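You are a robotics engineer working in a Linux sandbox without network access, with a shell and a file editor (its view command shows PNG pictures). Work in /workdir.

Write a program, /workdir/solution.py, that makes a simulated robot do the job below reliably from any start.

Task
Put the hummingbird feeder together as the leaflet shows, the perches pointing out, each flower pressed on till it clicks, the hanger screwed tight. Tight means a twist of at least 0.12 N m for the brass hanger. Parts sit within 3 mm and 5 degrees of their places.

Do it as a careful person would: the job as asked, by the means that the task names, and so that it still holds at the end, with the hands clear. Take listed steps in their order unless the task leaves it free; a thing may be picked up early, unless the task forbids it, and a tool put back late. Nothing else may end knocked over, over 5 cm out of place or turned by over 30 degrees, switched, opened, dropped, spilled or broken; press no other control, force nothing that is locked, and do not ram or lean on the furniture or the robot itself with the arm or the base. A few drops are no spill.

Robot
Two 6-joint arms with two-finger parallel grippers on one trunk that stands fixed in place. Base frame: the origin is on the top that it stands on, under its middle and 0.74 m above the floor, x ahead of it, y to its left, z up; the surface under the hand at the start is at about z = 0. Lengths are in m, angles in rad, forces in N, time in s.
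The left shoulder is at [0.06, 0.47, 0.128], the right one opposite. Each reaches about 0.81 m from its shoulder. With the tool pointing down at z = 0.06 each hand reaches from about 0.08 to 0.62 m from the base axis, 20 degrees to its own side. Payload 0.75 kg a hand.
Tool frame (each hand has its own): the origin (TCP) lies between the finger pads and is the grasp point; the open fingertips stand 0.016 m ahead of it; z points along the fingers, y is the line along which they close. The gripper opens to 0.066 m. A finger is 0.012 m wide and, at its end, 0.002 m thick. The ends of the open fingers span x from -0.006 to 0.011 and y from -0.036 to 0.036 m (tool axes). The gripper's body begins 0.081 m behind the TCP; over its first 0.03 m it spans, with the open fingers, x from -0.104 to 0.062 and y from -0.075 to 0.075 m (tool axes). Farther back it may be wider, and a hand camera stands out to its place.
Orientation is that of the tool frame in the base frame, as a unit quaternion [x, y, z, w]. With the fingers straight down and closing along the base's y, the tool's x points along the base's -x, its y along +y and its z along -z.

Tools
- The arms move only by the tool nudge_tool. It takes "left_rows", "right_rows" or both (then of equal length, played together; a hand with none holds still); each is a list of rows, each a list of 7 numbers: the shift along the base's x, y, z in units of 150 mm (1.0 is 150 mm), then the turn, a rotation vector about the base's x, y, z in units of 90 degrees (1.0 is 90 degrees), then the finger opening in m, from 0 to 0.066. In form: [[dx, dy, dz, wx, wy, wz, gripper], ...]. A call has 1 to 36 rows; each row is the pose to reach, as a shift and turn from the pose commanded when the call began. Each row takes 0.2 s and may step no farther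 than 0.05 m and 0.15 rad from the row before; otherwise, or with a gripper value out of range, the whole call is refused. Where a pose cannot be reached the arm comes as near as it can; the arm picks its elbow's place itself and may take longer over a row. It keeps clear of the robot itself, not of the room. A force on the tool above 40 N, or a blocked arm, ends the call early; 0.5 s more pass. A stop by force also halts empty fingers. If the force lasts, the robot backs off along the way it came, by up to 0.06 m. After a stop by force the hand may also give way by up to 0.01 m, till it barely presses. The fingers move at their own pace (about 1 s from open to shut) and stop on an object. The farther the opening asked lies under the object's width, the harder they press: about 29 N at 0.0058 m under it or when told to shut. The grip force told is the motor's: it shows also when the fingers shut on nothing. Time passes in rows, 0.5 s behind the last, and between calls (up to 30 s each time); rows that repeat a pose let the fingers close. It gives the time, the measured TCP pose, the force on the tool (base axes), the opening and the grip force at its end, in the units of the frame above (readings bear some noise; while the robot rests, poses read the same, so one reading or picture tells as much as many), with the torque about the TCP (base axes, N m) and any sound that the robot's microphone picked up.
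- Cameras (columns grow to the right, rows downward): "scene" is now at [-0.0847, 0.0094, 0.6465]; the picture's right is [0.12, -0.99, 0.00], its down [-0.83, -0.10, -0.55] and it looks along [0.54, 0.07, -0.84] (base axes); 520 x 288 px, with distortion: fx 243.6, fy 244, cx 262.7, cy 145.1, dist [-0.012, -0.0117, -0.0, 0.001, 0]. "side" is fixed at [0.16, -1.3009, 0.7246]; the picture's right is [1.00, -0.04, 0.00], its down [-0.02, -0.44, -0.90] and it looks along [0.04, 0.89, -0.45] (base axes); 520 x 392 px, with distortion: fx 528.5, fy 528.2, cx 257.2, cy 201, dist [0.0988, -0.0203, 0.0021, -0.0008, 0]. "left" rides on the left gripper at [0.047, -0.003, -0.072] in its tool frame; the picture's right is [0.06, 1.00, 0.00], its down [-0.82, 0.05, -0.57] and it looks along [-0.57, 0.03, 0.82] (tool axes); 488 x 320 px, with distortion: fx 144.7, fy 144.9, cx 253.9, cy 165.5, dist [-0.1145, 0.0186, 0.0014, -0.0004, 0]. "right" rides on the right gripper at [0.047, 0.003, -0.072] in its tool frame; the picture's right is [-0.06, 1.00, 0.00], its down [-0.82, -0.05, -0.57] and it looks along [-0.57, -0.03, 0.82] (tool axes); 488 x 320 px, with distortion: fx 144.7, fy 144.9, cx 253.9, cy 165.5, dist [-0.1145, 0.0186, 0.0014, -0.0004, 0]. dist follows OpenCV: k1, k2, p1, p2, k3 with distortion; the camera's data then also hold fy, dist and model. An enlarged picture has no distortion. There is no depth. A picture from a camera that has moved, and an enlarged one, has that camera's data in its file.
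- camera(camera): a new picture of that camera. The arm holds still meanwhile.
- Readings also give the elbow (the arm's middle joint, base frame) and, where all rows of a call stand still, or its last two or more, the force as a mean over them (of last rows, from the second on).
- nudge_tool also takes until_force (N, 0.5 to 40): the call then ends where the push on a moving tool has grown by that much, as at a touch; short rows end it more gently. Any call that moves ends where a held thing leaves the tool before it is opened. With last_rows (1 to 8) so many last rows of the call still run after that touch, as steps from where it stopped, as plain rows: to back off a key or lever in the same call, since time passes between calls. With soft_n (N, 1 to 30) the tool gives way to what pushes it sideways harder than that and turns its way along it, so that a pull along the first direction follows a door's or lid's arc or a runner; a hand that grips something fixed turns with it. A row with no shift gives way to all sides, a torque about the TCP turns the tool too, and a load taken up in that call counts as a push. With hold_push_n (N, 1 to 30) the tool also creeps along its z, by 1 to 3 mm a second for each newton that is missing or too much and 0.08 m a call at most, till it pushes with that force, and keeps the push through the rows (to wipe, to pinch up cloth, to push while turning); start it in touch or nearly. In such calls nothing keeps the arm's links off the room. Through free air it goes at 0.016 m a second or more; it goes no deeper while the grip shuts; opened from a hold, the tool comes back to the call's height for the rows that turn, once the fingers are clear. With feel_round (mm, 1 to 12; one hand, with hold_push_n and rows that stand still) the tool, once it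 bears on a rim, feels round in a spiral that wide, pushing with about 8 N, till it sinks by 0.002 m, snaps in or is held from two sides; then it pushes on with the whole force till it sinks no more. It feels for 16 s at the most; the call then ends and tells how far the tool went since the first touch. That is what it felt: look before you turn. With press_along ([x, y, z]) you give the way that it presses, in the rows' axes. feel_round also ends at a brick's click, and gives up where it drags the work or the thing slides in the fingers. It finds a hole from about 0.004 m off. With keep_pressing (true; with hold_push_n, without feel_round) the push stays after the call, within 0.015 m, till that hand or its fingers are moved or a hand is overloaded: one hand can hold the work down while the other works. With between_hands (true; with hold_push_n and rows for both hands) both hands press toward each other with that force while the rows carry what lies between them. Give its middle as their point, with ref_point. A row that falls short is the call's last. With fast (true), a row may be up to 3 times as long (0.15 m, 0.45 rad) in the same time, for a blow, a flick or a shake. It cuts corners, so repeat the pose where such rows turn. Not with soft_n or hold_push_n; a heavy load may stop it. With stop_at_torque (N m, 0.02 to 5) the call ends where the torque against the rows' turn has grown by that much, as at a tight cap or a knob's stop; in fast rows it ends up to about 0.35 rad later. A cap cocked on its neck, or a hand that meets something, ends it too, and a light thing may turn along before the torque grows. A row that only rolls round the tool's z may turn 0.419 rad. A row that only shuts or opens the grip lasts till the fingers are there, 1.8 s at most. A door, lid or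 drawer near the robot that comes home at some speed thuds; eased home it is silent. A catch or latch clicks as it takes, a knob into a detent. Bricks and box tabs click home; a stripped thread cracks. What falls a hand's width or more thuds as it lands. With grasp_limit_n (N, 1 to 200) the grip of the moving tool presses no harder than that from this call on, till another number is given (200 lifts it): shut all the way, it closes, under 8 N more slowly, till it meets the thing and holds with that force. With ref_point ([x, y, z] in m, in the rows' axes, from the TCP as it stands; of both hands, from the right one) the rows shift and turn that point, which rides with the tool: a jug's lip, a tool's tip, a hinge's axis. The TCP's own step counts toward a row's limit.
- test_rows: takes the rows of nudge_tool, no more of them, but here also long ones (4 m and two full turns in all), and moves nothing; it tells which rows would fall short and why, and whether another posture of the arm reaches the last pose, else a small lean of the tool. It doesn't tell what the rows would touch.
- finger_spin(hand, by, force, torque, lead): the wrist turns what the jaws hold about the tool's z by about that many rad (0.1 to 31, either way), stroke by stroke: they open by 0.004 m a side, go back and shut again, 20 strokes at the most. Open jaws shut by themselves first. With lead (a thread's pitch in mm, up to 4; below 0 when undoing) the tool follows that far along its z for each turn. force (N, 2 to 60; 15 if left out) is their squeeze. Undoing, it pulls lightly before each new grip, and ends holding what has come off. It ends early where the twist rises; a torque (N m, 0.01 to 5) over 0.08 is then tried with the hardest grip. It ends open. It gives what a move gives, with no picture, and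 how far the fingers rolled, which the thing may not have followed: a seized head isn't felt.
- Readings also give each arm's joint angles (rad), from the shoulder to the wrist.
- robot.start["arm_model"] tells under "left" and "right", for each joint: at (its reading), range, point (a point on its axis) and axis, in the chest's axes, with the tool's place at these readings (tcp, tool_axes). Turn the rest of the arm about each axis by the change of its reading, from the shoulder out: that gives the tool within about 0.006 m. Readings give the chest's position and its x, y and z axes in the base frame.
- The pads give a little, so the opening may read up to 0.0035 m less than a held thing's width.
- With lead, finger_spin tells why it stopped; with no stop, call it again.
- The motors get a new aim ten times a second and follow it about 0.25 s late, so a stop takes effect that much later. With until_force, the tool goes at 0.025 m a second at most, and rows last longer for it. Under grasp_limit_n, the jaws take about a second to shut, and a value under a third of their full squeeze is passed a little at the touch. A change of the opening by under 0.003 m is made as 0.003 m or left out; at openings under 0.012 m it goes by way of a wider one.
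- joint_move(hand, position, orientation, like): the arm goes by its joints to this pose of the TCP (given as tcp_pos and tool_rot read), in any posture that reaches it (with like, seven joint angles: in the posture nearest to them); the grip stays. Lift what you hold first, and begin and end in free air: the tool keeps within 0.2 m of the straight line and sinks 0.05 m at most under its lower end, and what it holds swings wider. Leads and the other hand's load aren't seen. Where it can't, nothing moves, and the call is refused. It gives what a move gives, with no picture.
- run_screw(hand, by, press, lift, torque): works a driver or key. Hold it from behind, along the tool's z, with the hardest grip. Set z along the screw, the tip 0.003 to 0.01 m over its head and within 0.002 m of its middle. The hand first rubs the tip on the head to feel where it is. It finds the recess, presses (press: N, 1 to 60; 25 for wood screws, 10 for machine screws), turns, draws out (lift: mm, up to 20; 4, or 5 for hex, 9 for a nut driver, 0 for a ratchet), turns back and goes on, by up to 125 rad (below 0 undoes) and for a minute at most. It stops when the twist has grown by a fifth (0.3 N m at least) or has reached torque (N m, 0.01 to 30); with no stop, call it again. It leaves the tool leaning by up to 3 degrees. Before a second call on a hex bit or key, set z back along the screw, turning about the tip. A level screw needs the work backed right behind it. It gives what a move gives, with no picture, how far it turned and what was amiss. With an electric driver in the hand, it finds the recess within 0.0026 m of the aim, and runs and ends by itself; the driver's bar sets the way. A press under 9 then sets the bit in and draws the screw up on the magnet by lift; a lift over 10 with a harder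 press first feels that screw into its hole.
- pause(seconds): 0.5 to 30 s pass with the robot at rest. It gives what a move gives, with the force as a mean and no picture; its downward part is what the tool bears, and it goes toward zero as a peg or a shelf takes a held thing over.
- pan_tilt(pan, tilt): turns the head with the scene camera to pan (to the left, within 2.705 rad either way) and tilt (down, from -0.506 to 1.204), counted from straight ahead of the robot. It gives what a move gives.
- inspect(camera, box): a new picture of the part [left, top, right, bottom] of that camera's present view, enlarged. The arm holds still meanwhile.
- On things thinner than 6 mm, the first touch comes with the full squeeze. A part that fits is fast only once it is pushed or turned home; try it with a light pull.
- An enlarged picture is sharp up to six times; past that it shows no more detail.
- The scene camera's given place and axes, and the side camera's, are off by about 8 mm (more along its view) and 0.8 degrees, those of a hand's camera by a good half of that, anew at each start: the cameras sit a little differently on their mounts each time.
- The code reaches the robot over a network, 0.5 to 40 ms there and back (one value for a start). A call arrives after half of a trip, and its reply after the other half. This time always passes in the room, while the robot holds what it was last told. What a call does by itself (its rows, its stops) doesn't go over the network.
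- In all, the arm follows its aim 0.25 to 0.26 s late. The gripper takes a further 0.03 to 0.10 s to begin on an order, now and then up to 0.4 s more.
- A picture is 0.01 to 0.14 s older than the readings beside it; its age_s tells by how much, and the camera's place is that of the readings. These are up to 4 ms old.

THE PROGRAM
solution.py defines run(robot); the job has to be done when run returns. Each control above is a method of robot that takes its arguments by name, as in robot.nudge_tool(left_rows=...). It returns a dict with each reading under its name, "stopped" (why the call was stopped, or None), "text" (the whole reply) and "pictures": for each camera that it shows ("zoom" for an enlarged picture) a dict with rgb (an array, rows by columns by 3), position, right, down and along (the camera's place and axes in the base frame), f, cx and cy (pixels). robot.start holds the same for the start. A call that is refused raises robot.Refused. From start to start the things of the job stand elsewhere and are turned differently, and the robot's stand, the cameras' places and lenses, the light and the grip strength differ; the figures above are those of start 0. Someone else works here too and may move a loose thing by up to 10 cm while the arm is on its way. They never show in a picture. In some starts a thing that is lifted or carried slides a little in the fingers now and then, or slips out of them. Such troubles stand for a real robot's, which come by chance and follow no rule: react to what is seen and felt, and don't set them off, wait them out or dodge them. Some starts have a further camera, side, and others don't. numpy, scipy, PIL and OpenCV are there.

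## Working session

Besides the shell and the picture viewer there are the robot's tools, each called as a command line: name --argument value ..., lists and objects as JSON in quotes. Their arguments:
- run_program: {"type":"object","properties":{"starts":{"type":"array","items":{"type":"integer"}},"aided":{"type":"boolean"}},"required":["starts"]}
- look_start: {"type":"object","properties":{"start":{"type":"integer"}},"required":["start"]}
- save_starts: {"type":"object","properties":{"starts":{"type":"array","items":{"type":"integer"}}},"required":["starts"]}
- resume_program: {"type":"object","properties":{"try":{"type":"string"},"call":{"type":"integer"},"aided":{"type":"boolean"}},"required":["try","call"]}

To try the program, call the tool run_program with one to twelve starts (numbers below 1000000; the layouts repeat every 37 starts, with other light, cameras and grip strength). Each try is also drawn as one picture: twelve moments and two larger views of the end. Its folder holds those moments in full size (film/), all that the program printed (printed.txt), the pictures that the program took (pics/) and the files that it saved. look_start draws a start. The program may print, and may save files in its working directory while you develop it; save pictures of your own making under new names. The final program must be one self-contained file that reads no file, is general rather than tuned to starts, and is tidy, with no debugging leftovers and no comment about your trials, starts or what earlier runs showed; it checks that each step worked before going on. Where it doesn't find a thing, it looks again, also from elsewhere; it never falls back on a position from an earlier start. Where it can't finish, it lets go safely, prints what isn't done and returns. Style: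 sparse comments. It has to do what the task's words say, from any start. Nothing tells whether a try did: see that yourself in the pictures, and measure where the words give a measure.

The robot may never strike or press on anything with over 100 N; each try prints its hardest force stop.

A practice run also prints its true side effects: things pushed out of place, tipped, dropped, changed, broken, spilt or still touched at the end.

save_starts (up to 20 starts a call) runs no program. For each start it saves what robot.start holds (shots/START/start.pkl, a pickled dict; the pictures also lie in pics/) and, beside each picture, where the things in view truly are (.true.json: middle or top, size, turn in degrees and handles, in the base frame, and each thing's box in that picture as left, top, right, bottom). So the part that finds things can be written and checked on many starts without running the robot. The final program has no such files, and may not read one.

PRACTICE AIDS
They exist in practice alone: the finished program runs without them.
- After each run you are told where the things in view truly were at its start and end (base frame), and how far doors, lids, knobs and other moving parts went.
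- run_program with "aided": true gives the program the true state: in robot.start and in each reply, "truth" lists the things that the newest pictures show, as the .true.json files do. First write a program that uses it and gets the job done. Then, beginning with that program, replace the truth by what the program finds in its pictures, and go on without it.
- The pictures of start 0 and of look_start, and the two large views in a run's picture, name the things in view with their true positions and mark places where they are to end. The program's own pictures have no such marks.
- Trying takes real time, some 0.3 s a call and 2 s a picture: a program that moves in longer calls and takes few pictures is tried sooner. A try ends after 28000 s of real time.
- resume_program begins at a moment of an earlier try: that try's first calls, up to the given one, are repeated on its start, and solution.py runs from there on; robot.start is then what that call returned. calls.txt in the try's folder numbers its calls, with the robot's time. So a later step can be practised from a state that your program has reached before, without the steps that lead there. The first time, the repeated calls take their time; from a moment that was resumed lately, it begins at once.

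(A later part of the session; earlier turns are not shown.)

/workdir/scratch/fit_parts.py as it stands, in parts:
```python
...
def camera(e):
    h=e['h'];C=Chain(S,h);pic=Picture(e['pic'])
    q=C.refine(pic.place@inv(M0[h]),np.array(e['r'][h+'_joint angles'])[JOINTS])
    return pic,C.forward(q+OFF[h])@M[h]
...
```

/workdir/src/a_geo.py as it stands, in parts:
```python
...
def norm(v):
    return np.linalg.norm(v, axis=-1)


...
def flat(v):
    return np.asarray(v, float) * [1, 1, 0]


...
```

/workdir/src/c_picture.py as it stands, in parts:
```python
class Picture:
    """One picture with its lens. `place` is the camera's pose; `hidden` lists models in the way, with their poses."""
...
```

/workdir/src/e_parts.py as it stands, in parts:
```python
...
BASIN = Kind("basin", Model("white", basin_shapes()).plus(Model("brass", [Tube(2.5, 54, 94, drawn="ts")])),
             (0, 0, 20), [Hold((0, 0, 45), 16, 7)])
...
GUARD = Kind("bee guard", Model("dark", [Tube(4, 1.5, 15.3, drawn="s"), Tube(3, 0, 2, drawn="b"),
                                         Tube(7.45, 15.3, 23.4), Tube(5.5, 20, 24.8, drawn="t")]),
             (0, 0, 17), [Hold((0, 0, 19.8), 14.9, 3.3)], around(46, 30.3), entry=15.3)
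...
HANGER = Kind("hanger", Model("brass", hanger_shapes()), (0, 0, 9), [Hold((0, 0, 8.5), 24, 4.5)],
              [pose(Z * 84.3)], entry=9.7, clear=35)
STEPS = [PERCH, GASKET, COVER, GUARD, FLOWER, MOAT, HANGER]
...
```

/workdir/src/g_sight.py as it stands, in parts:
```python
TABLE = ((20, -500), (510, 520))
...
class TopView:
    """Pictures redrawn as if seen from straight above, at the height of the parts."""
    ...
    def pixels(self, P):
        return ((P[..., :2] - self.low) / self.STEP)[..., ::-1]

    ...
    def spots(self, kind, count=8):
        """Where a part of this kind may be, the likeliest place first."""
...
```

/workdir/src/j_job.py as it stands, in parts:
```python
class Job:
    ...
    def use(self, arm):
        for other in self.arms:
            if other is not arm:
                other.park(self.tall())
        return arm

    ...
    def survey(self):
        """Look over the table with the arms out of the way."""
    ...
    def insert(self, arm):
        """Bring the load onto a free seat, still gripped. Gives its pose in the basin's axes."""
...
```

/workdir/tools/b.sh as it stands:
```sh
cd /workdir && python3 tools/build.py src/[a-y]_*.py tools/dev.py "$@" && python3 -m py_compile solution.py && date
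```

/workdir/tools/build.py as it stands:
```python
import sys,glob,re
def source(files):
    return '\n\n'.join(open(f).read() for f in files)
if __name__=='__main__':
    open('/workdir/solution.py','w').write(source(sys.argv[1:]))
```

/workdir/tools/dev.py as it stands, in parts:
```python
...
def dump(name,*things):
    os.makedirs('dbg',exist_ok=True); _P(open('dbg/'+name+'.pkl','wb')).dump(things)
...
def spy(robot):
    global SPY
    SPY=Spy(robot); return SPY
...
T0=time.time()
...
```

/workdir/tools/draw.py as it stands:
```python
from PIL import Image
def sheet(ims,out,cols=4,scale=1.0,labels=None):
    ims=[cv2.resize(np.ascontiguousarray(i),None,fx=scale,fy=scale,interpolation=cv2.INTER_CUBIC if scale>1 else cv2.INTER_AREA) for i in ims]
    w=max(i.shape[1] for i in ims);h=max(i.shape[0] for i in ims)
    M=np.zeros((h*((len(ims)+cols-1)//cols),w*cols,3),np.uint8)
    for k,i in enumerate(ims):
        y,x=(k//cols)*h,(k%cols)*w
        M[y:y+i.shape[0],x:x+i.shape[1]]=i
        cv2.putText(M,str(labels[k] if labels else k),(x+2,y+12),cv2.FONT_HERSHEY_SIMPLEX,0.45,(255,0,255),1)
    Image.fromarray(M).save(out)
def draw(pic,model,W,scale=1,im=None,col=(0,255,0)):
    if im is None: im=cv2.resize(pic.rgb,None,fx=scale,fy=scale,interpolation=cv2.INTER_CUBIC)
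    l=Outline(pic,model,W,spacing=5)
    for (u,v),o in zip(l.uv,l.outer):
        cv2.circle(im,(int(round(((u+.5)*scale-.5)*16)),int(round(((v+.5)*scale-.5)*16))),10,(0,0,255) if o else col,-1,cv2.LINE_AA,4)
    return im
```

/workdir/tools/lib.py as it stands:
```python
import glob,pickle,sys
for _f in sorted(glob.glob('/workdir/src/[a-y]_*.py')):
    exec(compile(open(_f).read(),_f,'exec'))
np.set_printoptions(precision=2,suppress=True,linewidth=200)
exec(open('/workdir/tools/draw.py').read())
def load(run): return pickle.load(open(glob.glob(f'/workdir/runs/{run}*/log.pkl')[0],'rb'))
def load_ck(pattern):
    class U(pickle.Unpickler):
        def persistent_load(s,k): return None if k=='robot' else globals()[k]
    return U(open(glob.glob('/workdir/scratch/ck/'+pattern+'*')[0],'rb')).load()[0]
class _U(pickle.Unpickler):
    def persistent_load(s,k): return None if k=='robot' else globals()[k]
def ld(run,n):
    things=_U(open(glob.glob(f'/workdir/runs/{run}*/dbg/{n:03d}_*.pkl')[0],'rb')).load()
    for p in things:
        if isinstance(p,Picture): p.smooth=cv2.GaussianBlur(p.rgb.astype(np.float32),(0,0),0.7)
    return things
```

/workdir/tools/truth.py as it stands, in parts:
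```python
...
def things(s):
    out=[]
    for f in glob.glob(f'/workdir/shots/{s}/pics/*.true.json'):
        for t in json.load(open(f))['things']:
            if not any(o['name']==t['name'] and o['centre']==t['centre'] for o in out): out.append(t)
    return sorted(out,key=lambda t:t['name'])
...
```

```bash
cd /workdir && cat > scratch/exp_survey.py <<'E'
def run(robot):
    robot=spy(robot); job=Job(robot)
    job.use(None); robot.pan_tilt(pan=0.0, tilt=1.05)
    job.eye = Picture(robot.camera(camera="scene")["pictures"]["scene"]); job.survey(); print(time.time()-T0, T0)
E
sh tools/b.sh scratch/exp_survey.py
```

```text
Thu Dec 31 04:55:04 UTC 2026
```

run_program --starts '[1,2,3,4,5,6,7,8,9,10,11,12]'

```text
start 1: the program ran to its end; ended at 9 s after 11 calls; force stops 0; side effects: none; picture: runs/022_start1/film.png
truly, at the start (base frame, m): nectar basin middle [0.256, 0.094, 0.047], turned 124.0 degrees; feeder perch middle [0.16, 0.312, 0.017], turned -167.0 degrees; feeder perch middle [0.193, 0.383, 0.018], turned 90.0 degrees; feeder perch middle [0.268, 0.293, 0.018], turned 90.0 degrees; feeder perch middle [0.273, 0.449, 0.018], turned 161.0 degrees; basin gasket middle [0.391, 0.314, 0.015], turned -90.0 degrees; feeder cover middle [0.386, -0.254, 0.027], turned 172.0 degrees; bee guard middle [0.463, -0.132, 0.023], turned 164.0 degrees; bee guard middle [0.236, -0.107, 0.023], turned 102.0 degrees; bee guard middle [0.271, -0.137, 0.023], turned 82.0 degrees; bee guard middle [0.396, -0.023, 0.013], turned -23.0 degrees; ant moat middle [0.355, 0.432, 0.023], turned -90.0 degrees; feeder flower middle [0.096, -0.017, 0.011], turned 113.0 degrees; feeder flower middle [0.136, -0.059, 0.014], turned -108.0 degrees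; feeder flower middle [0.248, -0.29, 0.014], turned 7.0 degrees; feeder flower middle [0.114, -0.248, 0.011], turned 178.0 degrees
truly, at the end (base frame, m): nectar basin middle [0.256, 0.094, 0.047], turned 124.0 degrees; feeder perch middle [0.16, 0.312, 0.017], turned -167.0 degrees; feeder perch middle [0.193, 0.383, 0.018], turned 90.0 degrees; feeder perch middle [0.268, 0.293, 0.018], turned 90.0 degrees; feeder perch middle [0.273, 0.449, 0.018], turned 161.0 degrees; basin gasket middle [0.391, 0.314, 0.015], turned -90.0 degrees; feeder cover middle [0.386, -0.254, 0.027], turned 172.0 degrees; bee guard middle [0.463, -0.132, 0.023], turned 164.0 degrees; bee guard middle [0.236, -0.107, 0.023], turned 102.0 degrees; bee guard middle [0.271, -0.137, 0.023], turned 82.0 degrees; bee guard middle [0.396, -0.023, 0.013], turned -23.0 degrees; ant moat middle [0.355, 0.432, 0.023], turned -90.0 degrees; feeder flower middle [0.096, -0.017, 0.011], turned 113.0 degrees; feeder flower middle [0.136, -0.059, 0.014], turned -108.0 degrees; feeder flower middle [0.248, -0.29, 0.014], turned 7.0 degrees; feeder flower middle [0.114, -0.248, 0.011], turned 178.0 degrees
[   9     7]   feeder #1 score 0.34/0.10 share 1.00 [ 342.8 -106.5   -5.1] tilt 0@-179 yaw 43
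[  10     7]   feeder #2 score 0.31/0.13 share 1.00 [ 146.7 -300.5  -10.4] tilt 0@51 yaw -1
[  11     7]   feeder #3 score 1.00/0.71 share 1.00 [256.4  94.3 -11.5] tilt 0@-46 yaw -11
[  11     7] survey #4
12.712075233459473 1798692960.6250749

start 2: the program ran to its end; ended at 8 s after 9 calls; force stops 0; side effects: none; picture: runs/022_start2/film.png
truly, at the start (base frame, m): nectar basin middle [0.226, 0.091, 0.047], turned -85.0 degrees; feeder perch middle [0.156, 0.281, 0.016], turned 124.0 degrees; feeder perch middle [0.195, 0.43, 0.018], turned 69.0 degrees; feeder perch middle [0.28, 0.346, 0.018], turned -161.0 degrees; feeder perch middle [0.303, 0.432, 0.018], turned 6.0 degrees; basin gasket middle [0.391, 0.314, 0.015], turned -90.0 degrees; feeder cover middle [0.43, -0.236, 0.025], turned -154.0 degrees; bee guard middle [0.249, -0.084, 0.023], turned -170.0 degrees; bee guard middle [0.415, -0.026, 0.013], turned 110.0 degrees; bee guard middle [0.241, -0.041, 0.023], turned -75.0 degrees; bee guard middle [0.387, -0.107, 0.023], turned 125.0 degrees; ant moat middle [0.373, 0.452, 0.023], turned 34.0 degrees; feeder flower middle [0.108, -0.003, 0.011], turned 46.0 degrees; feeder flower middle [0.125, -0.097, 0.011], turned 4.0 degrees; feeder flower middle [0.138, -0.213, 0.011], turned -128.0 degrees; feeder flower middle [0.205, -0.256, 0.021], turned -146.0 degrees
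truly, at the end (base frame, m): nectar basin middle [0.226, 0.091, 0.047], turned -85.0 degrees; feeder perch middle [0.156, 0.281, 0.016], turned 124.0 degrees; feeder perch middle [0.195, 0.43, 0.018], turned 69.0 degrees; feeder perch middle [0.28, 0.346, 0.018], turned -161.0 degrees; feeder perch middle [0.303, 0.432, 0.018], turned 6.0 degrees; basin gasket middle [0.391, 0.314, 0.015], turned -90.0 degrees; feeder cover middle [0.43, -0.236, 0.025], turned -154.0 degrees; bee guard middle [0.249, -0.084, 0.023], turned -170.0 degrees; bee guard middle [0.415, -0.026, 0.013], turned 110.0 degrees; bee guard middle [0.241, -0.041, 0.023], turned -75.0 degrees; bee guard middle [0.387, -0.107, 0.023], turned 125.0 degrees; ant moat middle [0.373, 0.452, 0.023], turned 34.0 degrees; feeder flower middle [0.108, -0.003, 0.011], turned 46.0 degrees; feeder flower middle [0.125, -0.097, 0.011], turned 4.0 degrees; feeder flower middle [0.138, -0.213, 0.011], turned -128.0 degrees; feeder flower middle [0.205, -0.256, 0.021], turned -146.0 degrees
[   9     8]   feeder #1 score 1.00/0.72 share 1.00 [223.   87.8 -10. ] tilt 0@51 yaw -41
[   9     8] survey #2
7.265040397644043 1798692938.2305052

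start 3: the program ran to its end; ended at 6 s after 9 calls; force stops 0; side effects: none; picture: runs/022_start3/film.png
truly, at the start (base frame, m): nectar basin middle [0.25, 0.0, 0.047], turned -47.0 degrees; feeder perch middle [0.193, 0.193, 0.018], turned 90.0 degrees; feeder perch middle [0.193, 0.265, 0.018], turned 102.0 degrees; feeder perch middle [0.276, 0.209, 0.018], turned 54.0 degrees; feeder perch middle [0.158, 0.348, 0.016], turned -179.0 degrees; basin gasket middle [0.391, 0.214, 0.015], turned -90.0 degrees; feeder cover middle [0.38, -0.25, 0.027], turned -90.0 degrees; bee guard middle [0.336, -0.132, 0.013], turned -81.0 degrees; bee guard middle [0.238, -0.186, 0.023], turned -6.0 degrees; bee guard middle [0.387, -0.348, 0.023], turned 30.0 degrees; bee guard middle [0.285, -0.296, 0.023], turned 92.0 degrees; ant moat middle [0.349, 0.349, 0.023], turned 12.0 degrees; feeder flower middle [0.119, -0.198, 0.011], turned 95.0 degrees; feeder flower middle [0.197, -0.159, 0.021], turned 80.0 degrees; feeder flower middle [0.187, -0.329, 0.021], turned 127.0 degrees; feeder flower middle [0.17, -0.387, 0.011], turned -99.0 degrees
truly, at the end (base frame, m): nectar basin middle [0.25, 0.0, 0.047], turned -47.0 degrees; feeder perch middle [0.193, 0.193, 0.018], turned 90.0 degrees; feeder perch middle [0.193, 0.265, 0.018], turned 102.0 degrees; feeder perch middle [0.276, 0.209, 0.018], turned 54.0 degrees; feeder perch middle [0.158, 0.348, 0.016], turned -179.0 degrees; basin gasket middle [0.391, 0.214, 0.015], turned -90.0 degrees; feeder cover middle [0.38, -0.25, 0.027], turned -90.0 degrees; bee guard middle [0.336, -0.132, 0.013], turned -81.0 degrees; bee guard middle [0.238, -0.186, 0.023], turned -6.0 degrees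; bee guard middle [0.387, -0.348, 0.023], turned 30.0 degrees; bee guard middle [0.285, -0.296, 0.023], turned 92.0 degrees; ant moat middle [0.349, 0.349, 0.023], turned 12.0 degrees; feeder flower middle [0.119, -0.198, 0.011], turned 95.0 degrees; feeder flower middle [0.197, -0.159, 0.021], turned 80.0 degrees; feeder flower middle [0.187, -0.329, 0.021], turned 127.0 degrees; feeder flower middle [0.17, -0.387, 0.011], turned -99.0 degrees
[   9     5]   feeder #1 score 1.00/0.65 share 1.00 [255.3  -7.7  -8.1] tilt 0@131 yaw -3
[   9     5] survey #2
5.543583631515503 1798692950.5335827

start 4: the program ran to its end; ended at 8 s after 9 calls; force stops 0; side effects: none; picture: runs/022_start4/film.png
truly, at the start (base frame, m): nectar basin middle [0.293, 0.032, 0.047], turned 55.0 degrees; feeder perch middle [0.154, 0.272, 0.013], turned -63.0 degrees; feeder perch middle [0.154, 0.353, 0.015], turned -33.0 degrees; feeder perch middle [0.261, 0.322, 0.018], turned 175.0 degrees; feeder perch middle [0.243, 0.175, 0.014], turned 126.0 degrees; basin gasket middle [0.391, 0.264, 0.015], turned -90.0 degrees; feeder cover middle [0.44, -0.27, 0.025], turned 15.0 degrees; bee guard middle [0.392, -0.148, 0.023], turned -11.0 degrees; bee guard middle [0.443, -0.082, 0.013], turned -151.0 degrees; bee guard middle [0.327, -0.259, 0.023], turned -6.0 degrees; bee guard middle [0.294, -0.113, 0.023], turned 123.0 degrees; ant moat middle [0.239, 0.397, 0.023], turned 89.0 degrees; feeder flower middle [0.131, -0.105, 0.011], turned -14.0 degrees; feeder flower middle [0.229, -0.168, 0.021], turned 115.0 degrees; feeder flower middle [0.117, -0.34, 0.011], turned -20.0 degrees; feeder flower middle [0.224, -0.264, 0.021], turned 8.0 degrees
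truly, at the end (base frame, m): nectar basin middle [0.293, 0.032, 0.047], turned 55.0 degrees; feeder perch middle [0.154, 0.272, 0.013], turned -63.0 degrees; feeder perch middle [0.154, 0.353, 0.015], turned -33.0 degrees; feeder perch middle [0.261, 0.322, 0.018], turned 175.0 degrees; feeder perch middle [0.243, 0.175, 0.014], turned 126.0 degrees; basin gasket middle [0.391, 0.264, 0.015], turned -90.0 degrees; feeder cover middle [0.44, -0.27, 0.025], turned 15.0 degrees; bee guard middle [0.392, -0.148, 0.023], turned -11.0 degrees; bee guard middle [0.443, -0.082, 0.013], turned -151.0 degrees; bee guard middle [0.327, -0.259, 0.023], turned -6.0 degrees; bee guard middle [0.294, -0.113, 0.023], turned 123.0 degrees; ant moat middle [0.239, 0.397, 0.023], turned 89.0 degrees; feeder flower middle [0.131, -0.105, 0.011], turned -14.0 degrees; feeder flower middle [0.229, -0.168, 0.021], turned 115.0 degrees; feeder flower middle [0.117, -0.34, 0.011], turned -20.0 degrees; feeder flower middle [0.224, -0.264, 0.021], turned 8.0 degrees
[   9     8]   feeder #1 score 1.00/0.64 share 1.00 [284.2  29.   -5.9] tilt 0@4 yaw 10
[   9     8] survey #2
9.677632570266724 1798692960.538623

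start 5: the program ran to its end; ended at 7 s after 9 calls; force stops 0; side effects: none; picture: runs/022_start5/film.png
truly, at the start (base frame, m): nectar basin middle [0.326, -0.006, 0.047], turned 7.0 degrees; feeder perch middle [0.174, 0.192, 0.018], turned 73.0 degrees; feeder perch middle [0.193, 0.283, 0.018], turned 90.0 degrees; feeder perch middle [0.208, 0.353, 0.018], turned 149.0 degrees; feeder perch middle [0.243, 0.181, 0.018], turned -97.0 degrees; basin gasket middle [0.391, 0.214, 0.015], turned -90.0 degrees; feeder cover middle [0.442, -0.32, 0.025], turned 176.0 degrees; bee guard middle [0.241, -0.168, 0.023], turned 24.0 degrees; bee guard middle [0.338, -0.135, 0.013], turned 152.0 degrees; bee guard middle [0.397, -0.133, 0.013], turned 126.0 degrees; bee guard middle [0.291, -0.155, 0.023], turned -37.0 degrees; ant moat middle [0.355, 0.332, 0.023], turned -90.0 degrees; feeder flower middle [0.211, -0.225, 0.021], turned -141.0 degrees; feeder flower middle [0.122, -0.095, 0.011], turned -64.0 degrees; feeder flower middle [0.137, -0.273, 0.011], turned 110.0 degrees; feeder flower middle [0.152, -0.359, 0.011], turned 9.0 degrees
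truly, at the end (base frame, m): nectar basin middle [0.326, -0.006, 0.047], turned 7.0 degrees; feeder perch middle [0.174, 0.192, 0.018], turned 73.0 degrees; feeder perch middle [0.193, 0.283, 0.018], turned 90.0 degrees; feeder perch middle [0.208, 0.353, 0.018], turned 149.0 degrees; feeder perch middle [0.243, 0.181, 0.018], turned -97.0 degrees; basin gasket middle [0.391, 0.214, 0.015], turned -90.0 degrees; feeder cover middle [0.442, -0.32, 0.025], turned 176.0 degrees; bee guard middle [0.241, -0.168, 0.023], turned 24.0 degrees; bee guard middle [0.338, -0.135, 0.013], turned 152.0 degrees; bee guard middle [0.397, -0.133, 0.013], turned 126.0 degrees; bee guard middle [0.291, -0.155, 0.023], turned -37.0 degrees; ant moat middle [0.355, 0.332, 0.023], turned -90.0 degrees; feeder flower middle [0.211, -0.225, 0.021], turned -141.0 degrees; feeder flower middle [0.122, -0.095, 0.011], turned -64.0 degrees; feeder flower middle [0.137, -0.273, 0.011], turned 110.0 degrees; feeder flower middle [0.152, -0.359, 0.011], turned 9.0 degrees
[   9     7]   feeder #1 score 1.00/0.67 share 1.00 [333.3  -7.4   9.3] tilt 0@-156 yaw 52
[   9     7] survey #2
6.86301064491272 1798692950.1299436

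start 6: the program ran to its end; ended at 6 s after 9 calls; force stops 0; side effects: none; picture: runs/022_start6/film.png
truly, at the start (base frame, m): nectar basin middle [0.313, -0.025, 0.047], turned 149.0 degrees; feeder perch middle [0.199, 0.224, 0.018], turned -103.0 degrees; feeder perch middle [0.167, 0.324, 0.018], turned 168.0 degrees; feeder perch middle [0.241, 0.125, 0.013], turned 134.0 degrees; feeder perch middle [0.305, 0.343, 0.018], turned -159.0 degrees; basin gasket middle [0.391, 0.214, 0.015], turned -90.0 degrees; feeder cover middle [0.378, -0.318, 0.027], turned -17.0 degrees; bee guard middle [0.27, -0.193, 0.023], turned -104.0 degrees; bee guard middle [0.314, -0.186, 0.023], turned 58.0 degrees; bee guard middle [0.391, -0.184, 0.023], turned -112.0 degrees; bee guard middle [0.35, -0.199, 0.023], turned 23.0 degrees; ant moat middle [0.273, 0.209, 0.023], turned -64.0 degrees; feeder flower middle [0.2, -0.194, 0.021], turned 3.0 degrees; feeder flower middle [0.144, -0.174, 0.011], turned 139.0 degrees; feeder flower middle [0.106, -0.301, 0.011], turned -34.0 degrees; feeder flower middle [0.216, -0.351, 0.021], turned 158.0 degrees
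truly, at the end (base frame, m): nectar basin middle [0.313, -0.025, 0.047], turned 149.0 degrees; feeder perch middle [0.199, 0.224, 0.018], turned -103.0 degrees; feeder perch middle [0.167, 0.324, 0.018], turned 168.0 degrees; feeder perch middle [0.241, 0.125, 0.013], turned 134.0 degrees; feeder perch middle [0.305, 0.343, 0.018], turned -159.0 degrees; basin gasket middle [0.391, 0.214, 0.015], turned -90.0 degrees; feeder cover middle [0.378, -0.318, 0.027], turned -17.0 degrees; bee guard middle [0.27, -0.193, 0.023], turned -104.0 degrees; bee guard middle [0.314, -0.186, 0.023], turned 58.0 degrees; bee guard middle [0.391, -0.184, 0.023], turned -112.0 degrees; bee guard middle [0.35, -0.199, 0.023], turned 23.0 degrees; ant moat middle [0.273, 0.209, 0.023], turned -64.0 degrees; feeder flower middle [0.2, -0.194, 0.021], turned 3.0 degrees; feeder flower middle [0.144, -0.174, 0.011], turned 139.0 degrees; feeder flower middle [0.106, -0.301, 0.011], turned -34.0 degrees; feeder flower middle [0.216, -0.351, 0.021], turned 158.0 degrees
[   9     5]   feeder #1 score 1.00/0.75 share 1.00 [311.5  -7.4   8.6] tilt 0@-154 yaw 14
[   9     5] survey #2
6.966897964477539 1798692962.4953048

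start 7: the program ran to its end; ended at 9 s after 10 calls; force stops 0; side effects: none; picture: runs/022_start7/film.png
truly, at the start (base frame, m): nectar basin middle [0.215, 0.097, 0.047], turned 46.0 degrees; feeder perch middle [0.165, 0.28, 0.018], turned 128.0 degrees; feeder perch middle [0.222, 0.444, 0.018], turned 83.0 degrees; feeder perch middle [0.174, 0.359, 0.018], turned -173.0 degrees; feeder perch middle [0.248, 0.361, 0.018], turned 116.0 degrees; basin gasket middle [0.391, 0.314, 0.015], turned -90.0 degrees; feeder cover middle [0.38, -0.15, 0.027], turned -90.0 degrees; bee guard middle [0.353, -0.031, 0.013], turned -116.0 degrees; bee guard middle [0.421, -0.013, 0.013], turned 119.0 degrees; bee guard middle [0.393, -0.247, 0.023], turned 82.0 degrees; bee guard middle [0.265, -0.225, 0.024], turned -90.0 degrees; ant moat middle [0.355, 0.432, 0.023], turned -90.0 degrees; feeder flower middle [0.134, -0.092, 0.014], turned 112.0 degrees; feeder flower middle [0.096, -0.095, 0.011], turned 1.0 degrees; feeder flower middle [0.14, -0.264, 0.011], turned -107.0 degrees; feeder flower middle [0.226, -0.285, 0.011], turned 37.0 degrees
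truly, at the end (base frame, m): nectar basin middle [0.215, 0.097, 0.047], turned 46.0 degrees; feeder perch middle [0.165, 0.28, 0.018], turned 128.0 degrees; feeder perch middle [0.222, 0.444, 0.018], turned 83.0 degrees; feeder perch middle [0.174, 0.359, 0.018], turned -173.0 degrees; feeder perch middle [0.248, 0.361, 0.018], turned 116.0 degrees; basin gasket middle [0.391, 0.314, 0.015], turned -90.0 degrees; feeder cover middle [0.38, -0.15, 0.027], turned -90.0 degrees; bee guard middle [0.353, -0.031, 0.013], turned -116.0 degrees; bee guard middle [0.421, -0.013, 0.013], turned 119.0 degrees; bee guard middle [0.393, -0.247, 0.023], turned 82.0 degrees; bee guard middle [0.265, -0.225, 0.024], turned -90.0 degrees; ant moat middle [0.355, 0.432, 0.023], turned -90.0 degrees; feeder flower middle [0.134, -0.092, 0.014], turned 112.0 degrees; feeder flower middle [0.096, -0.095, 0.011], turned 1.0 degrees; feeder flower middle [0.14, -0.264, 0.011], turned -107.0 degrees; feeder flower middle [0.226, -0.285, 0.011], turned 37.0 degrees
[   9     8]   feeder #1 score 0.32/0.15 share 1.00 [ 155.  -349.4   -6.2] tilt 0@155 yaw 4
[  10     8]   feeder #2 score 1.00/0.72 share 1.00 [211.6  83.8   6.3] tilt 0@51 yaw 1
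[  10     8] survey #3
10.835932493209839 1798692961.760559

start 8: the program ran to its end; ended at 8 s after 9 calls; force stops 0; side effects: none; picture: runs/022_start8/film.png
truly, at the start (base frame, m): nectar basin middle [0.303, 0.028, 0.047], turned 167.0 degrees; feeder perch middle [0.193, 0.243, 0.018], turned 90.0 degrees; feeder perch middle [0.149, 0.317, 0.013], turned -120.0 degrees; feeder perch middle [0.278, 0.254, 0.018], turned 12.0 degrees; feeder perch middle [0.265, 0.387, 0.018], turned 124.0 degrees; basin gasket middle [0.391, 0.264, 0.015], turned -90.0 degrees; feeder cover middle [0.38, -0.2, 0.027], turned -90.0 degrees; bee guard middle [0.372, -0.093, 0.023], turned 121.0 degrees; bee guard middle [0.302, -0.301, 0.023], turned 1.0 degrees; bee guard middle [0.393, -0.298, 0.023], turned 69.0 degrees; bee guard middle [0.265, -0.303, 0.023], turned -21.0 degrees; ant moat middle [0.386, 0.401, 0.023], turned -95.0 degrees; feeder flower middle [0.145, -0.073, 0.014], turned -125.0 degrees; feeder flower middle [0.13, -0.145, 0.011], turned 1.0 degrees; feeder flower middle [0.111, -0.329, 0.011], turned -175.0 degrees; feeder flower middle [0.23, -0.217, 0.021], turned -164.0 degrees
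truly, at the end (base frame, m): nectar basin middle [0.303, 0.028, 0.047], turned 167.0 degrees; feeder perch middle [0.193, 0.243, 0.018], turned 90.0 degrees; feeder perch middle [0.149, 0.317, 0.013], turned -120.0 degrees; feeder perch middle [0.278, 0.254, 0.018], turned 12.0 degrees; feeder perch middle [0.265, 0.387, 0.018], turned 124.0 degrees; basin gasket middle [0.391, 0.264, 0.015], turned -90.0 degrees; feeder cover middle [0.38, -0.2, 0.027], turned -90.0 degrees; bee guard middle [0.372, -0.093, 0.023], turned 121.0 degrees; bee guard middle [0.302, -0.301, 0.023], turned 1.0 degrees; bee guard middle [0.393, -0.298, 0.023], turned 69.0 degrees; bee guard middle [0.265, -0.303, 0.023], turned -21.0 degrees; ant moat middle [0.386, 0.401, 0.023], turned -95.0 degrees; feeder flower middle [0.145, -0.073, 0.014], turned -125.0 degrees; feeder flower middle [0.13, -0.145, 0.011], turned 1.0 degrees; feeder flower middle [0.111, -0.329, 0.011], turned -175.0 degrees; feeder flower middle [0.23, -0.217, 0.021], turned -164.0 degrees
[   9     8]   feeder #1 score 1.00/0.66 share 1.00 [294.7  19.3   1.7] tilt 0@43 yaw 31
[   9     8] survey #2
7.495527744293213 1798692949.9862704

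start 9: the program ran to its end; ended at 8 s after 9 calls; force stops 0; side effects: none; picture: runs/022_start9/film.png
truly, at the start (base frame, m): nectar basin middle [0.349, 0.12, 0.047], turned -139.0 degrees; feeder perch middle [0.193, 0.293, 0.018], turned 90.0 degrees; feeder perch middle [0.191, 0.406, 0.018], turned 170.0 degrees; feeder perch middle [0.267, 0.296, 0.018], turned -81.0 degrees; feeder perch middle [0.468, 0.436, 0.017], turned -55.0 degrees; basin gasket middle [0.391, 0.314, 0.015], turned -90.0 degrees; feeder cover middle [0.38, -0.15, 0.027], turned -90.0 degrees; bee guard middle [0.311, -0.255, 0.023], turned -162.0 degrees; bee guard middle [0.261, -0.091, 0.023], turned 39.0 degrees; bee guard middle [0.4, -0.052, 0.023], turned 142.0 degrees; bee guard middle [0.265, -0.225, 0.024], turned -90.0 degrees; ant moat middle [0.355, 0.432, 0.023], turned -90.0 degrees; feeder flower middle [0.122, -0.084, 0.011], turned -18.0 degrees; feeder flower middle [0.197, 0.05, 0.011], turned 38.0 degrees; feeder flower middle [0.144, -0.261, 0.011], turned 33.0 degrees; feeder flower middle [0.223, -0.143, 0.021], turned -33.0 degrees
truly, at the end (base frame, m): nectar basin middle [0.349, 0.12, 0.047], turned -139.0 degrees; feeder perch middle [0.193, 0.293, 0.018], turned 90.0 degrees; feeder perch middle [0.191, 0.406, 0.018], turned 170.0 degrees; feeder perch middle [0.267, 0.296, 0.018], turned -81.0 degrees; feeder perch middle [0.468, 0.436, 0.017], turned -55.0 degrees; basin gasket middle [0.391, 0.314, 0.015], turned -90.0 degrees; feeder cover middle [0.38, -0.15, 0.027], turned -90.0 degrees; bee guard middle [0.311, -0.255, 0.023], turned -162.0 degrees; bee guard middle [0.261, -0.091, 0.023], turned 39.0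 degrees; bee guard middle [0.4, -0.052, 0.023], turned 142.0 degrees; bee guard middle [0.265, -0.225, 0.024], turned -90.0 degrees; ant moat middle [0.355, 0.432, 0.023], turned -90.0 degrees; feeder flower middle [0.122, -0.084, 0.011], turned -18.0 degrees; feeder flower middle [0.197, 0.05, 0.011], turned 38.0 degrees; feeder flower middle [0.144, -0.261, 0.011], turned 33.0 degrees; feeder flower middle [0.223, -0.143, 0.021], turned -33.0 degrees
[   9     8]   feeder #1 score 1.00/0.64 share 1.00 [348.3 123.9   5.2] tilt 0@135 yaw -4
[   9     8] survey #2
7.314137697219849 1798692950.535236

start 10: the program ran to its end; ended at 7 s after 9 calls; force stops 0; side effects: none; picture: runs/022_start10/film.png
truly, at the start (base frame, m): nectar basin middle [0.279, 0.02, 0.047], turned -95.0 degrees; feeder perch middle [0.176, 0.26, 0.018], turned 142.0 degrees; feeder perch middle [0.193, 0.333, 0.018], turned 90.0 degrees; feeder perch middle [0.25, 0.278, 0.018], turned 88.0 degrees; feeder perch middle [0.259, 0.367, 0.018], turned -108.0 degrees; basin gasket middle [0.391, 0.264, 0.015], turned -90.0 degrees; feeder cover middle [0.374, -0.206, 0.027], turned -89.0 degrees; bee guard middle [0.381, -0.105, 0.023], turned -81.0 degrees; bee guard middle [0.423, -0.076, 0.013], turned 17.0 degrees; bee guard middle [0.318, -0.303, 0.023], turned 14.0 degrees; bee guard middle [0.345, -0.081, 0.007], turned 1.0 degrees; ant moat middle [0.355, 0.382, 0.023], turned -90.0 degrees; feeder flower middle [0.138, -0.179, 0.014], turned 147.0 degrees; feeder flower middle [0.15, -0.024, 0.011], turned -14.0 degrees; feeder flower middle [0.116, -0.271, 0.011], turned 38.0 degrees; feeder flower middle [0.212, -0.243, 0.021], turned -79.0 degrees
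truly, at the end (base frame, m): nectar basin middle [0.279, 0.02, 0.047], turned -95.0 degrees; feeder perch middle [0.176, 0.26, 0.018], turned 142.0 degrees; feeder perch middle [0.193, 0.333, 0.018], turned 90.0 degrees; feeder perch middle [0.25, 0.278, 0.018], turned 88.0 degrees; feeder perch middle [0.259, 0.367, 0.018], turned -108.0 degrees; basin gasket middle [0.391, 0.264, 0.015], turned -90.0 degrees; feeder cover middle [0.374, -0.206, 0.027], turned -89.0 degrees; bee guard middle [0.381, -0.105, 0.023], turned -81.0 degrees; bee guard middle [0.423, -0.076, 0.013], turned 17.0 degrees; bee guard middle [0.318, -0.303, 0.023], turned 14.0 degrees; bee guard middle [0.345, -0.081, 0.007], turned 1.0 degrees; ant moat middle [0.355, 0.382, 0.023], turned -90.0 degrees; feeder flower middle [0.138, -0.179, 0.014], turned 147.0 degrees; feeder flower middle [0.15, -0.024, 0.011], turned -14.0 degrees; feeder flower middle [0.116, -0.271, 0.011], turned 38.0 degrees; feeder flower middle [0.212, -0.243, 0.021], turned -79.0 degrees
[   9     7]   feeder #1 score 0.97/0.71 share 1.00 [274.5  14.3   7.1] tilt 0@-76 yaw 40
[   9     7] survey #2
6.7034289836883545 1798692939.4219527

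start 11: the program ran to its end; ended at 7 s after 9 calls; force stops 0; side effects: none; picture: runs/022_start11/film.png
truly, at the start (base frame, m): nectar basin middle [0.312, 0.002, 0.047], turned 175.0 degrees; feeder perch middle [0.171, 0.189, 0.018], turned -151.0 degrees; feeder perch middle [0.21, 0.354, 0.018], turned 12.0 degrees; feeder perch middle [0.268, 0.193, 0.018], turned 90.0 degrees; feeder perch middle [0.228, 0.275, 0.018], turned 179.0 degrees; basin gasket middle [0.391, 0.214, 0.015], turned -90.0 degrees; feeder cover middle [0.38, -0.25, 0.027], turned -90.0 degrees; bee guard middle [0.24, -0.161, 0.023], turned 110.0 degrees; bee guard middle [0.257, -0.127, 0.013], turned 134.0 degrees; bee guard middle [0.307, -0.35, 0.023], turned 72.0 degrees; bee guard middle [0.336, -0.108, 0.013], turned 146.0 degrees; ant moat middle [0.283, 0.354, 0.023], turned -84.0 degrees; feeder flower middle [0.125, -0.186, 0.011], turned 160.0 degrees; feeder flower middle [0.101, -0.122, 0.011], turned -71.0 degrees; feeder flower middle [0.173, -0.273, 0.021], turned -104.0 degrees; feeder flower middle [0.105, -0.26, 0.011], turned 92.0 degrees
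truly, at the end (base frame, m): nectar basin middle [0.312, 0.002, 0.047], turned 175.0 degrees; feeder perch middle [0.171, 0.189, 0.018], turned -151.0 degrees; feeder perch middle [0.21, 0.354, 0.018], turned 12.0 degrees; feeder perch middle [0.268, 0.193, 0.018], turned 90.0 degrees; feeder perch middle [0.228, 0.275, 0.018], turned 179.0 degrees; basin gasket middle [0.391, 0.214, 0.015], turned -90.0 degrees; feeder cover middle [0.38, -0.25, 0.027], turned -90.0 degrees; bee guard middle [0.24, -0.161, 0.023], turned 110.0 degrees; bee guard middle [0.257, -0.127, 0.013], turned 134.0 degrees; bee guard middle [0.307, -0.35, 0.023], turned 72.0 degrees; bee guard middle [0.336, -0.108, 0.013], turned 146.0 degrees; ant moat middle [0.283, 0.354, 0.023], turned -84.0 degrees; feeder flower middle [0.125, -0.186, 0.011], turned 160.0 degrees; feeder flower middle [0.101, -0.122, 0.011], turned -71.0 degrees; feeder flower middle [0.173, -0.273, 0.021], turned -104.0 degrees; feeder flower middle [0.105, -0.26, 0.011], turned 92.0 degrees
[   9     7]   feeder #1 score 0.98/0.64 share 1.00 [311.1  -1.    1.1] tilt 1@89 yaw 40
[   9     7] survey #2
6.762667894363403 1798692939.5056548

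start 12: the program ran to its end; ended at 7 s after 9 calls; force stops 0; side effects: none; picture: runs/022_start12/film.png
truly, at the start (base frame, m): nectar basin middle [0.299, -0.012, 0.047], turned -79.0 degrees; feeder perch middle [0.267, 0.2, 0.018], turned -172.0 degrees; feeder perch middle [0.176, 0.195, 0.018], turned -47.0 degrees; feeder perch middle [0.258, 0.127, 0.014], turned -67.0 degrees; feeder perch middle [0.193, 0.292, 0.018], turned -147.0 degrees; basin gasket middle [0.391, 0.214, 0.015], turned -90.0 degrees; feeder cover middle [0.38, -0.25, 0.027], turned -90.0 degrees; bee guard middle [0.284, -0.326, 0.023], turned 89.0 degrees; bee guard middle [0.401, -0.151, 0.023], turned 73.0 degrees; bee guard middle [0.283, -0.244, 0.023], turned 156.0 degrees; bee guard middle [0.363, -0.132, 0.013], turned -48.0 degrees; ant moat middle [0.341, 0.34, 0.023], turned 80.0 degrees; feeder flower middle [0.129, -0.149, 0.011], turned 52.0 degrees; feeder flower middle [0.132, -0.209, 0.011], turned -14.0 degrees; feeder flower middle [0.141, -0.337, 0.011], turned -5.0 degrees; feeder flower middle [0.231, -0.296, 0.021], turned 21.0 degrees
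truly, at the end (base frame, m): nectar basin middle [0.299, -0.012, 0.047], turned -79.0 degrees; feeder perch middle [0.267, 0.2, 0.018], turned -172.0 degrees; feeder perch middle [0.176, 0.195, 0.018], turned -47.0 degrees; feeder perch middle [0.258, 0.127, 0.014], turned -67.0 degrees; feeder perch middle [0.193, 0.292, 0.018], turned -147.0 degrees; basin gasket middle [0.391, 0.214, 0.015], turned -90.0 degrees; feeder cover middle [0.38, -0.25, 0.027], turned -90.0 degrees; bee guard middle [0.284, -0.326, 0.023], turned 89.0 degrees; bee guard middle [0.401, -0.151, 0.023], turned 73.0 degrees; bee guard middle [0.283, -0.244, 0.023], turned 156.0 degrees; bee guard middle [0.363, -0.132, 0.013], turned -48.0 degrees; ant moat middle [0.341, 0.34, 0.023], turned 80.0 degrees; feeder flower middle [0.129, -0.149, 0.011], turned 52.0 degrees; feeder flower middle [0.132, -0.209, 0.011], turned -14.0 degrees; feeder flower middle [0.141, -0.337, 0.011], turned -5.0 degrees; feeder flower middle [0.231, -0.296, 0.021], turned 21.0 degrees
[   9     7]   feeder #1 score 0.99/0.67 share 1.00 [301.4 -10.4  -9.6] tilt 0@74 yaw -33
[   9     7] survey #2
6.5216755867004395 1798692939.334069
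```

```bash
cd /workdir && cat > scratch/t10.py <<'E'
exec(open('/workdir/tools/lib.py').read())
sys.path.insert(0,'/workdir/tools'); from truth import things
import os
tops={}
for s in range(13):
    f=sorted(glob.glob(f'runs/{"021" if s==0 else "022"}_start{s}/dbg/*top.pkl'))[0]
    *pics,seen=ld(f.split('/')[1]+'/../'+f.split('/')[1],int(os.path.basename(f)[:3])); top=tops[s]=TopView(pics,*TABLE); T=things(s); line=''
    for k in [BASIN]+STEPS[:-1]:
        tr=[np.array(t['centre'])*1000 for t in T if k.name in t['name'] and (k is not BASIN or 'nectar' in t['name'])]; used=set(); line+=' '+k.name[-6:]+':'; c=''
        for p in top.spots(k):
            d=[norm(flat(p-q)) for q in tr]; j=int(np.argmin(d))
            c+='-' if d[j]>(35 if k is not GUARD else 20) else '=' if j in used else '+'
            if c[-1]=='+': used.add(j)
        line+=c.ljust(8 if len(tr)>1 else 3)[:8 if len(tr)>1 else 3]
    print('%2d'%s,line,top.spots(HANGER)[0][:2].round())
if len(sys.argv)>1:
    ims=[tops[int(s)].smooth[::-1,::-1].astype(np.uint8)[:280] for s in sys.argv[1:]]
    Image.fromarray(np.vstack([np.hstack(ims[k:k+2]) for k in range(0,len(ims),2)])).save('scratch/a.png')
E
python3 scratch/t10.py 1 7 2 4 6 9 10 11
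```

```text
 0  basin:+-- perch:++++===- gasket:+-  cover:+-   guard:+-----+- flower:++++--=- t moat:+=  [292. 338.]
 1  basin:--+ perch:++++==== gasket:+-  cover:+--  guard:--+--+-- flower:+++-+--= t moat:+=  [270. 350.]
 2  basin:+-- perch:+++=+-=- gasket:+-  cover:+-   guard:-------+ flower:++++--=- t moat:+=  [436. 428.]
 3  basin:--- perch:++++=-== gasket:+-  cover:+-   guard:-++----- flower:+++--==- t moat:+=  [264. 342.]
 4  basin:+-- perch:++++==== gasket:+-  cover:+-   guard:-------+ flower:++-+-=-= t moat:+-  [413. 404.]
 5  basin:--- perch:++++==== gasket:+-  cover:+--  guard:-++----- flower:+++--+=- t moat:-+  [328. 370.]
 6  basin:+-- perch:++-+===+ gasket:+-  cover:+--  guard:---+---- flower:++-++=-= t moat:+=  [456. 322.]
 7  basin:-+- perch:++++==== gasket:+-  cover:+-   guard:+---+--- flower:+++-+=-- t moat:+=  [413. 169.]
 8  basin:+-- perch:++++=-== gasket:+-  cover:+-   guard:-++-+-+- flower:++-++-=- t moat:+=  [480. 355.]
 9  basin:+-- perch:++++==== gasket:+-  cover:+-   guard:+---+--- flower:+++-+--= t moat:+=  [310. 464.]
10  basin:+-- perch:++++=-== gasket:+-  cover:+-   guard:-+------ flower:++++--=- t moat:+=  [226. 160.]
11  basin:+-- perch:++++===- gasket:+   cover:+--  guard:+--+---- flower:++++--=- t moat:+=  [144. 271.]
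12  basin:+-- perch:++++===- gasket:+-  cover:+-   guard:++----+- flower:+++-+-=- t moat:+=  [212. 367.]
```

View /workdir/scratch/a.png

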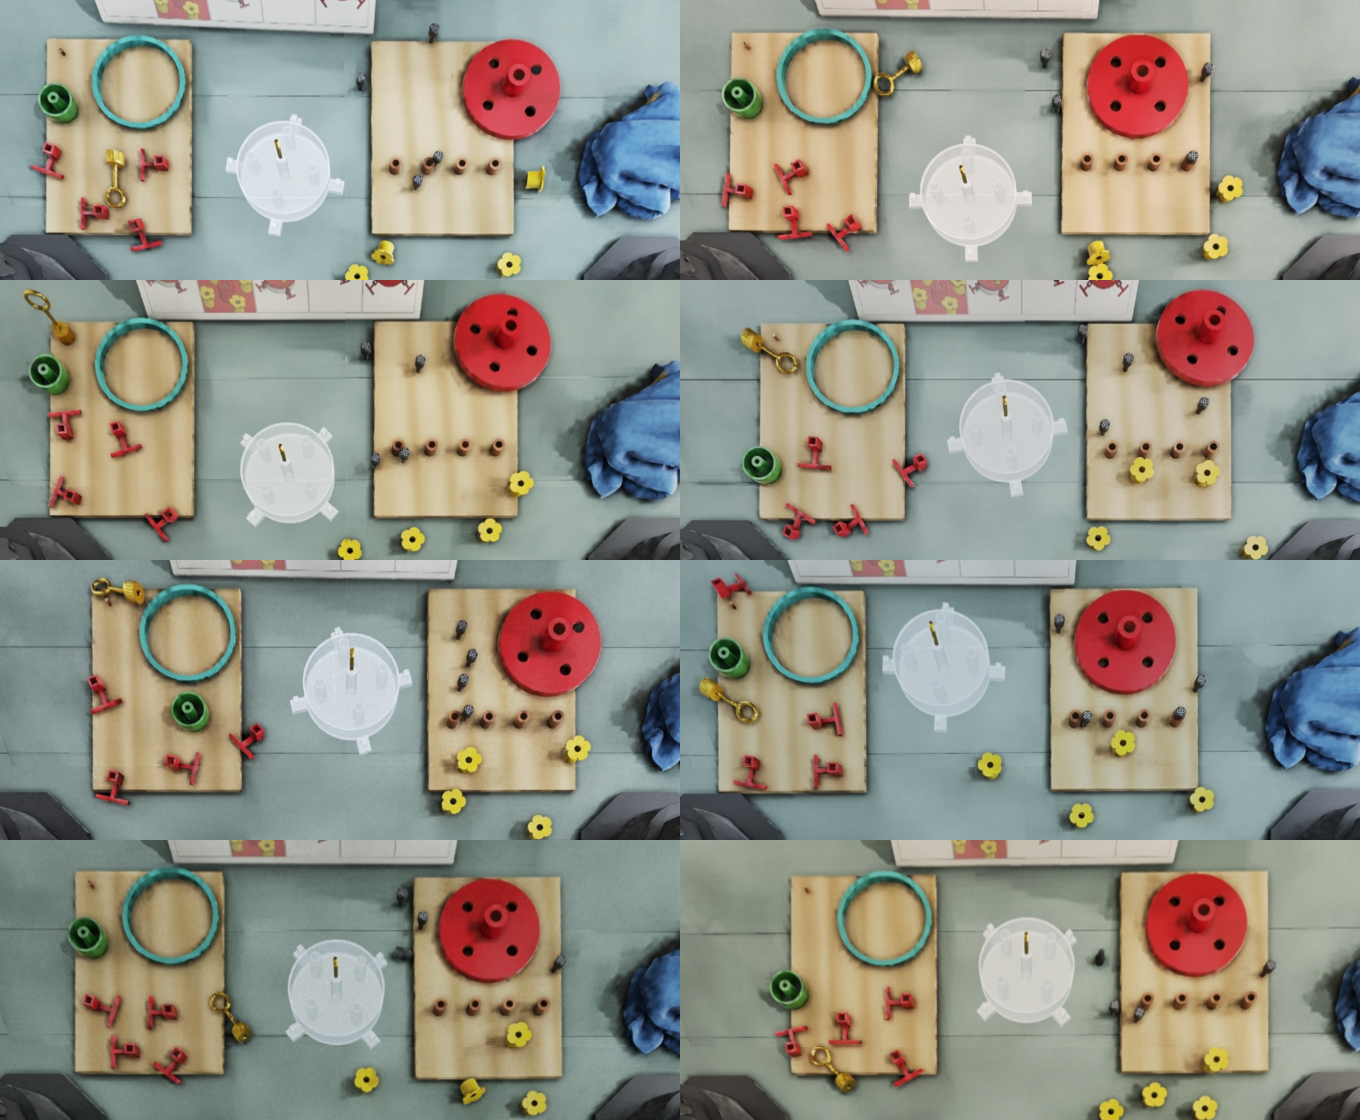

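```bash
cd /workdir && cat > scratch/t11.py <<'E'
exec(open('/workdir/tools/lib.py').read())
sys.path.insert(0,'/workdir/tools'); from truth import things
import os
data=[]
for s in range(13):
    f=sorted(glob.glob(f'runs/{"021" if s==0 else "022"}_start{s}/dbg/*top.pkl'))[0]
    *pics,seen=ld(f.split('/')[1],int(os.path.basename(f)[:3])); top=TopView(pics,*TABLE); T=things(s)
    b=[np.array(t['centre'])*1000 for t in T if 'nectar' in t['name']][0]; off=flat(seen[:3,3]-b)
    data.append((top.smooth,top.P,[np.array(t['centre'])*1000+off for t in T if 'guard' in t['name']],b+off))
pickle.dump(data,open('scratch/tops.pkl','wb'))
cells=[]
for sm,P,G,b in data:
    for g in G:
        u=top.pixels(g); cells.append(cv2.resize(cv2.getRectSubPix(sm.astype(np.uint8),(40,40),tuple(u))[::-1,::-1],None,fx=3,fy=3,interpolation=cv2.INTER_CUBIC))
cells+= [cells[0]*0]*(-len(cells)%12)
Image.fromarray(np.vstack([np.hstack(cells[k:k+12]) for k in range(0,len(cells),12)])).save('scratch/a.png')
E
python3 scratch/t11.py
```

```text
(no output)
```

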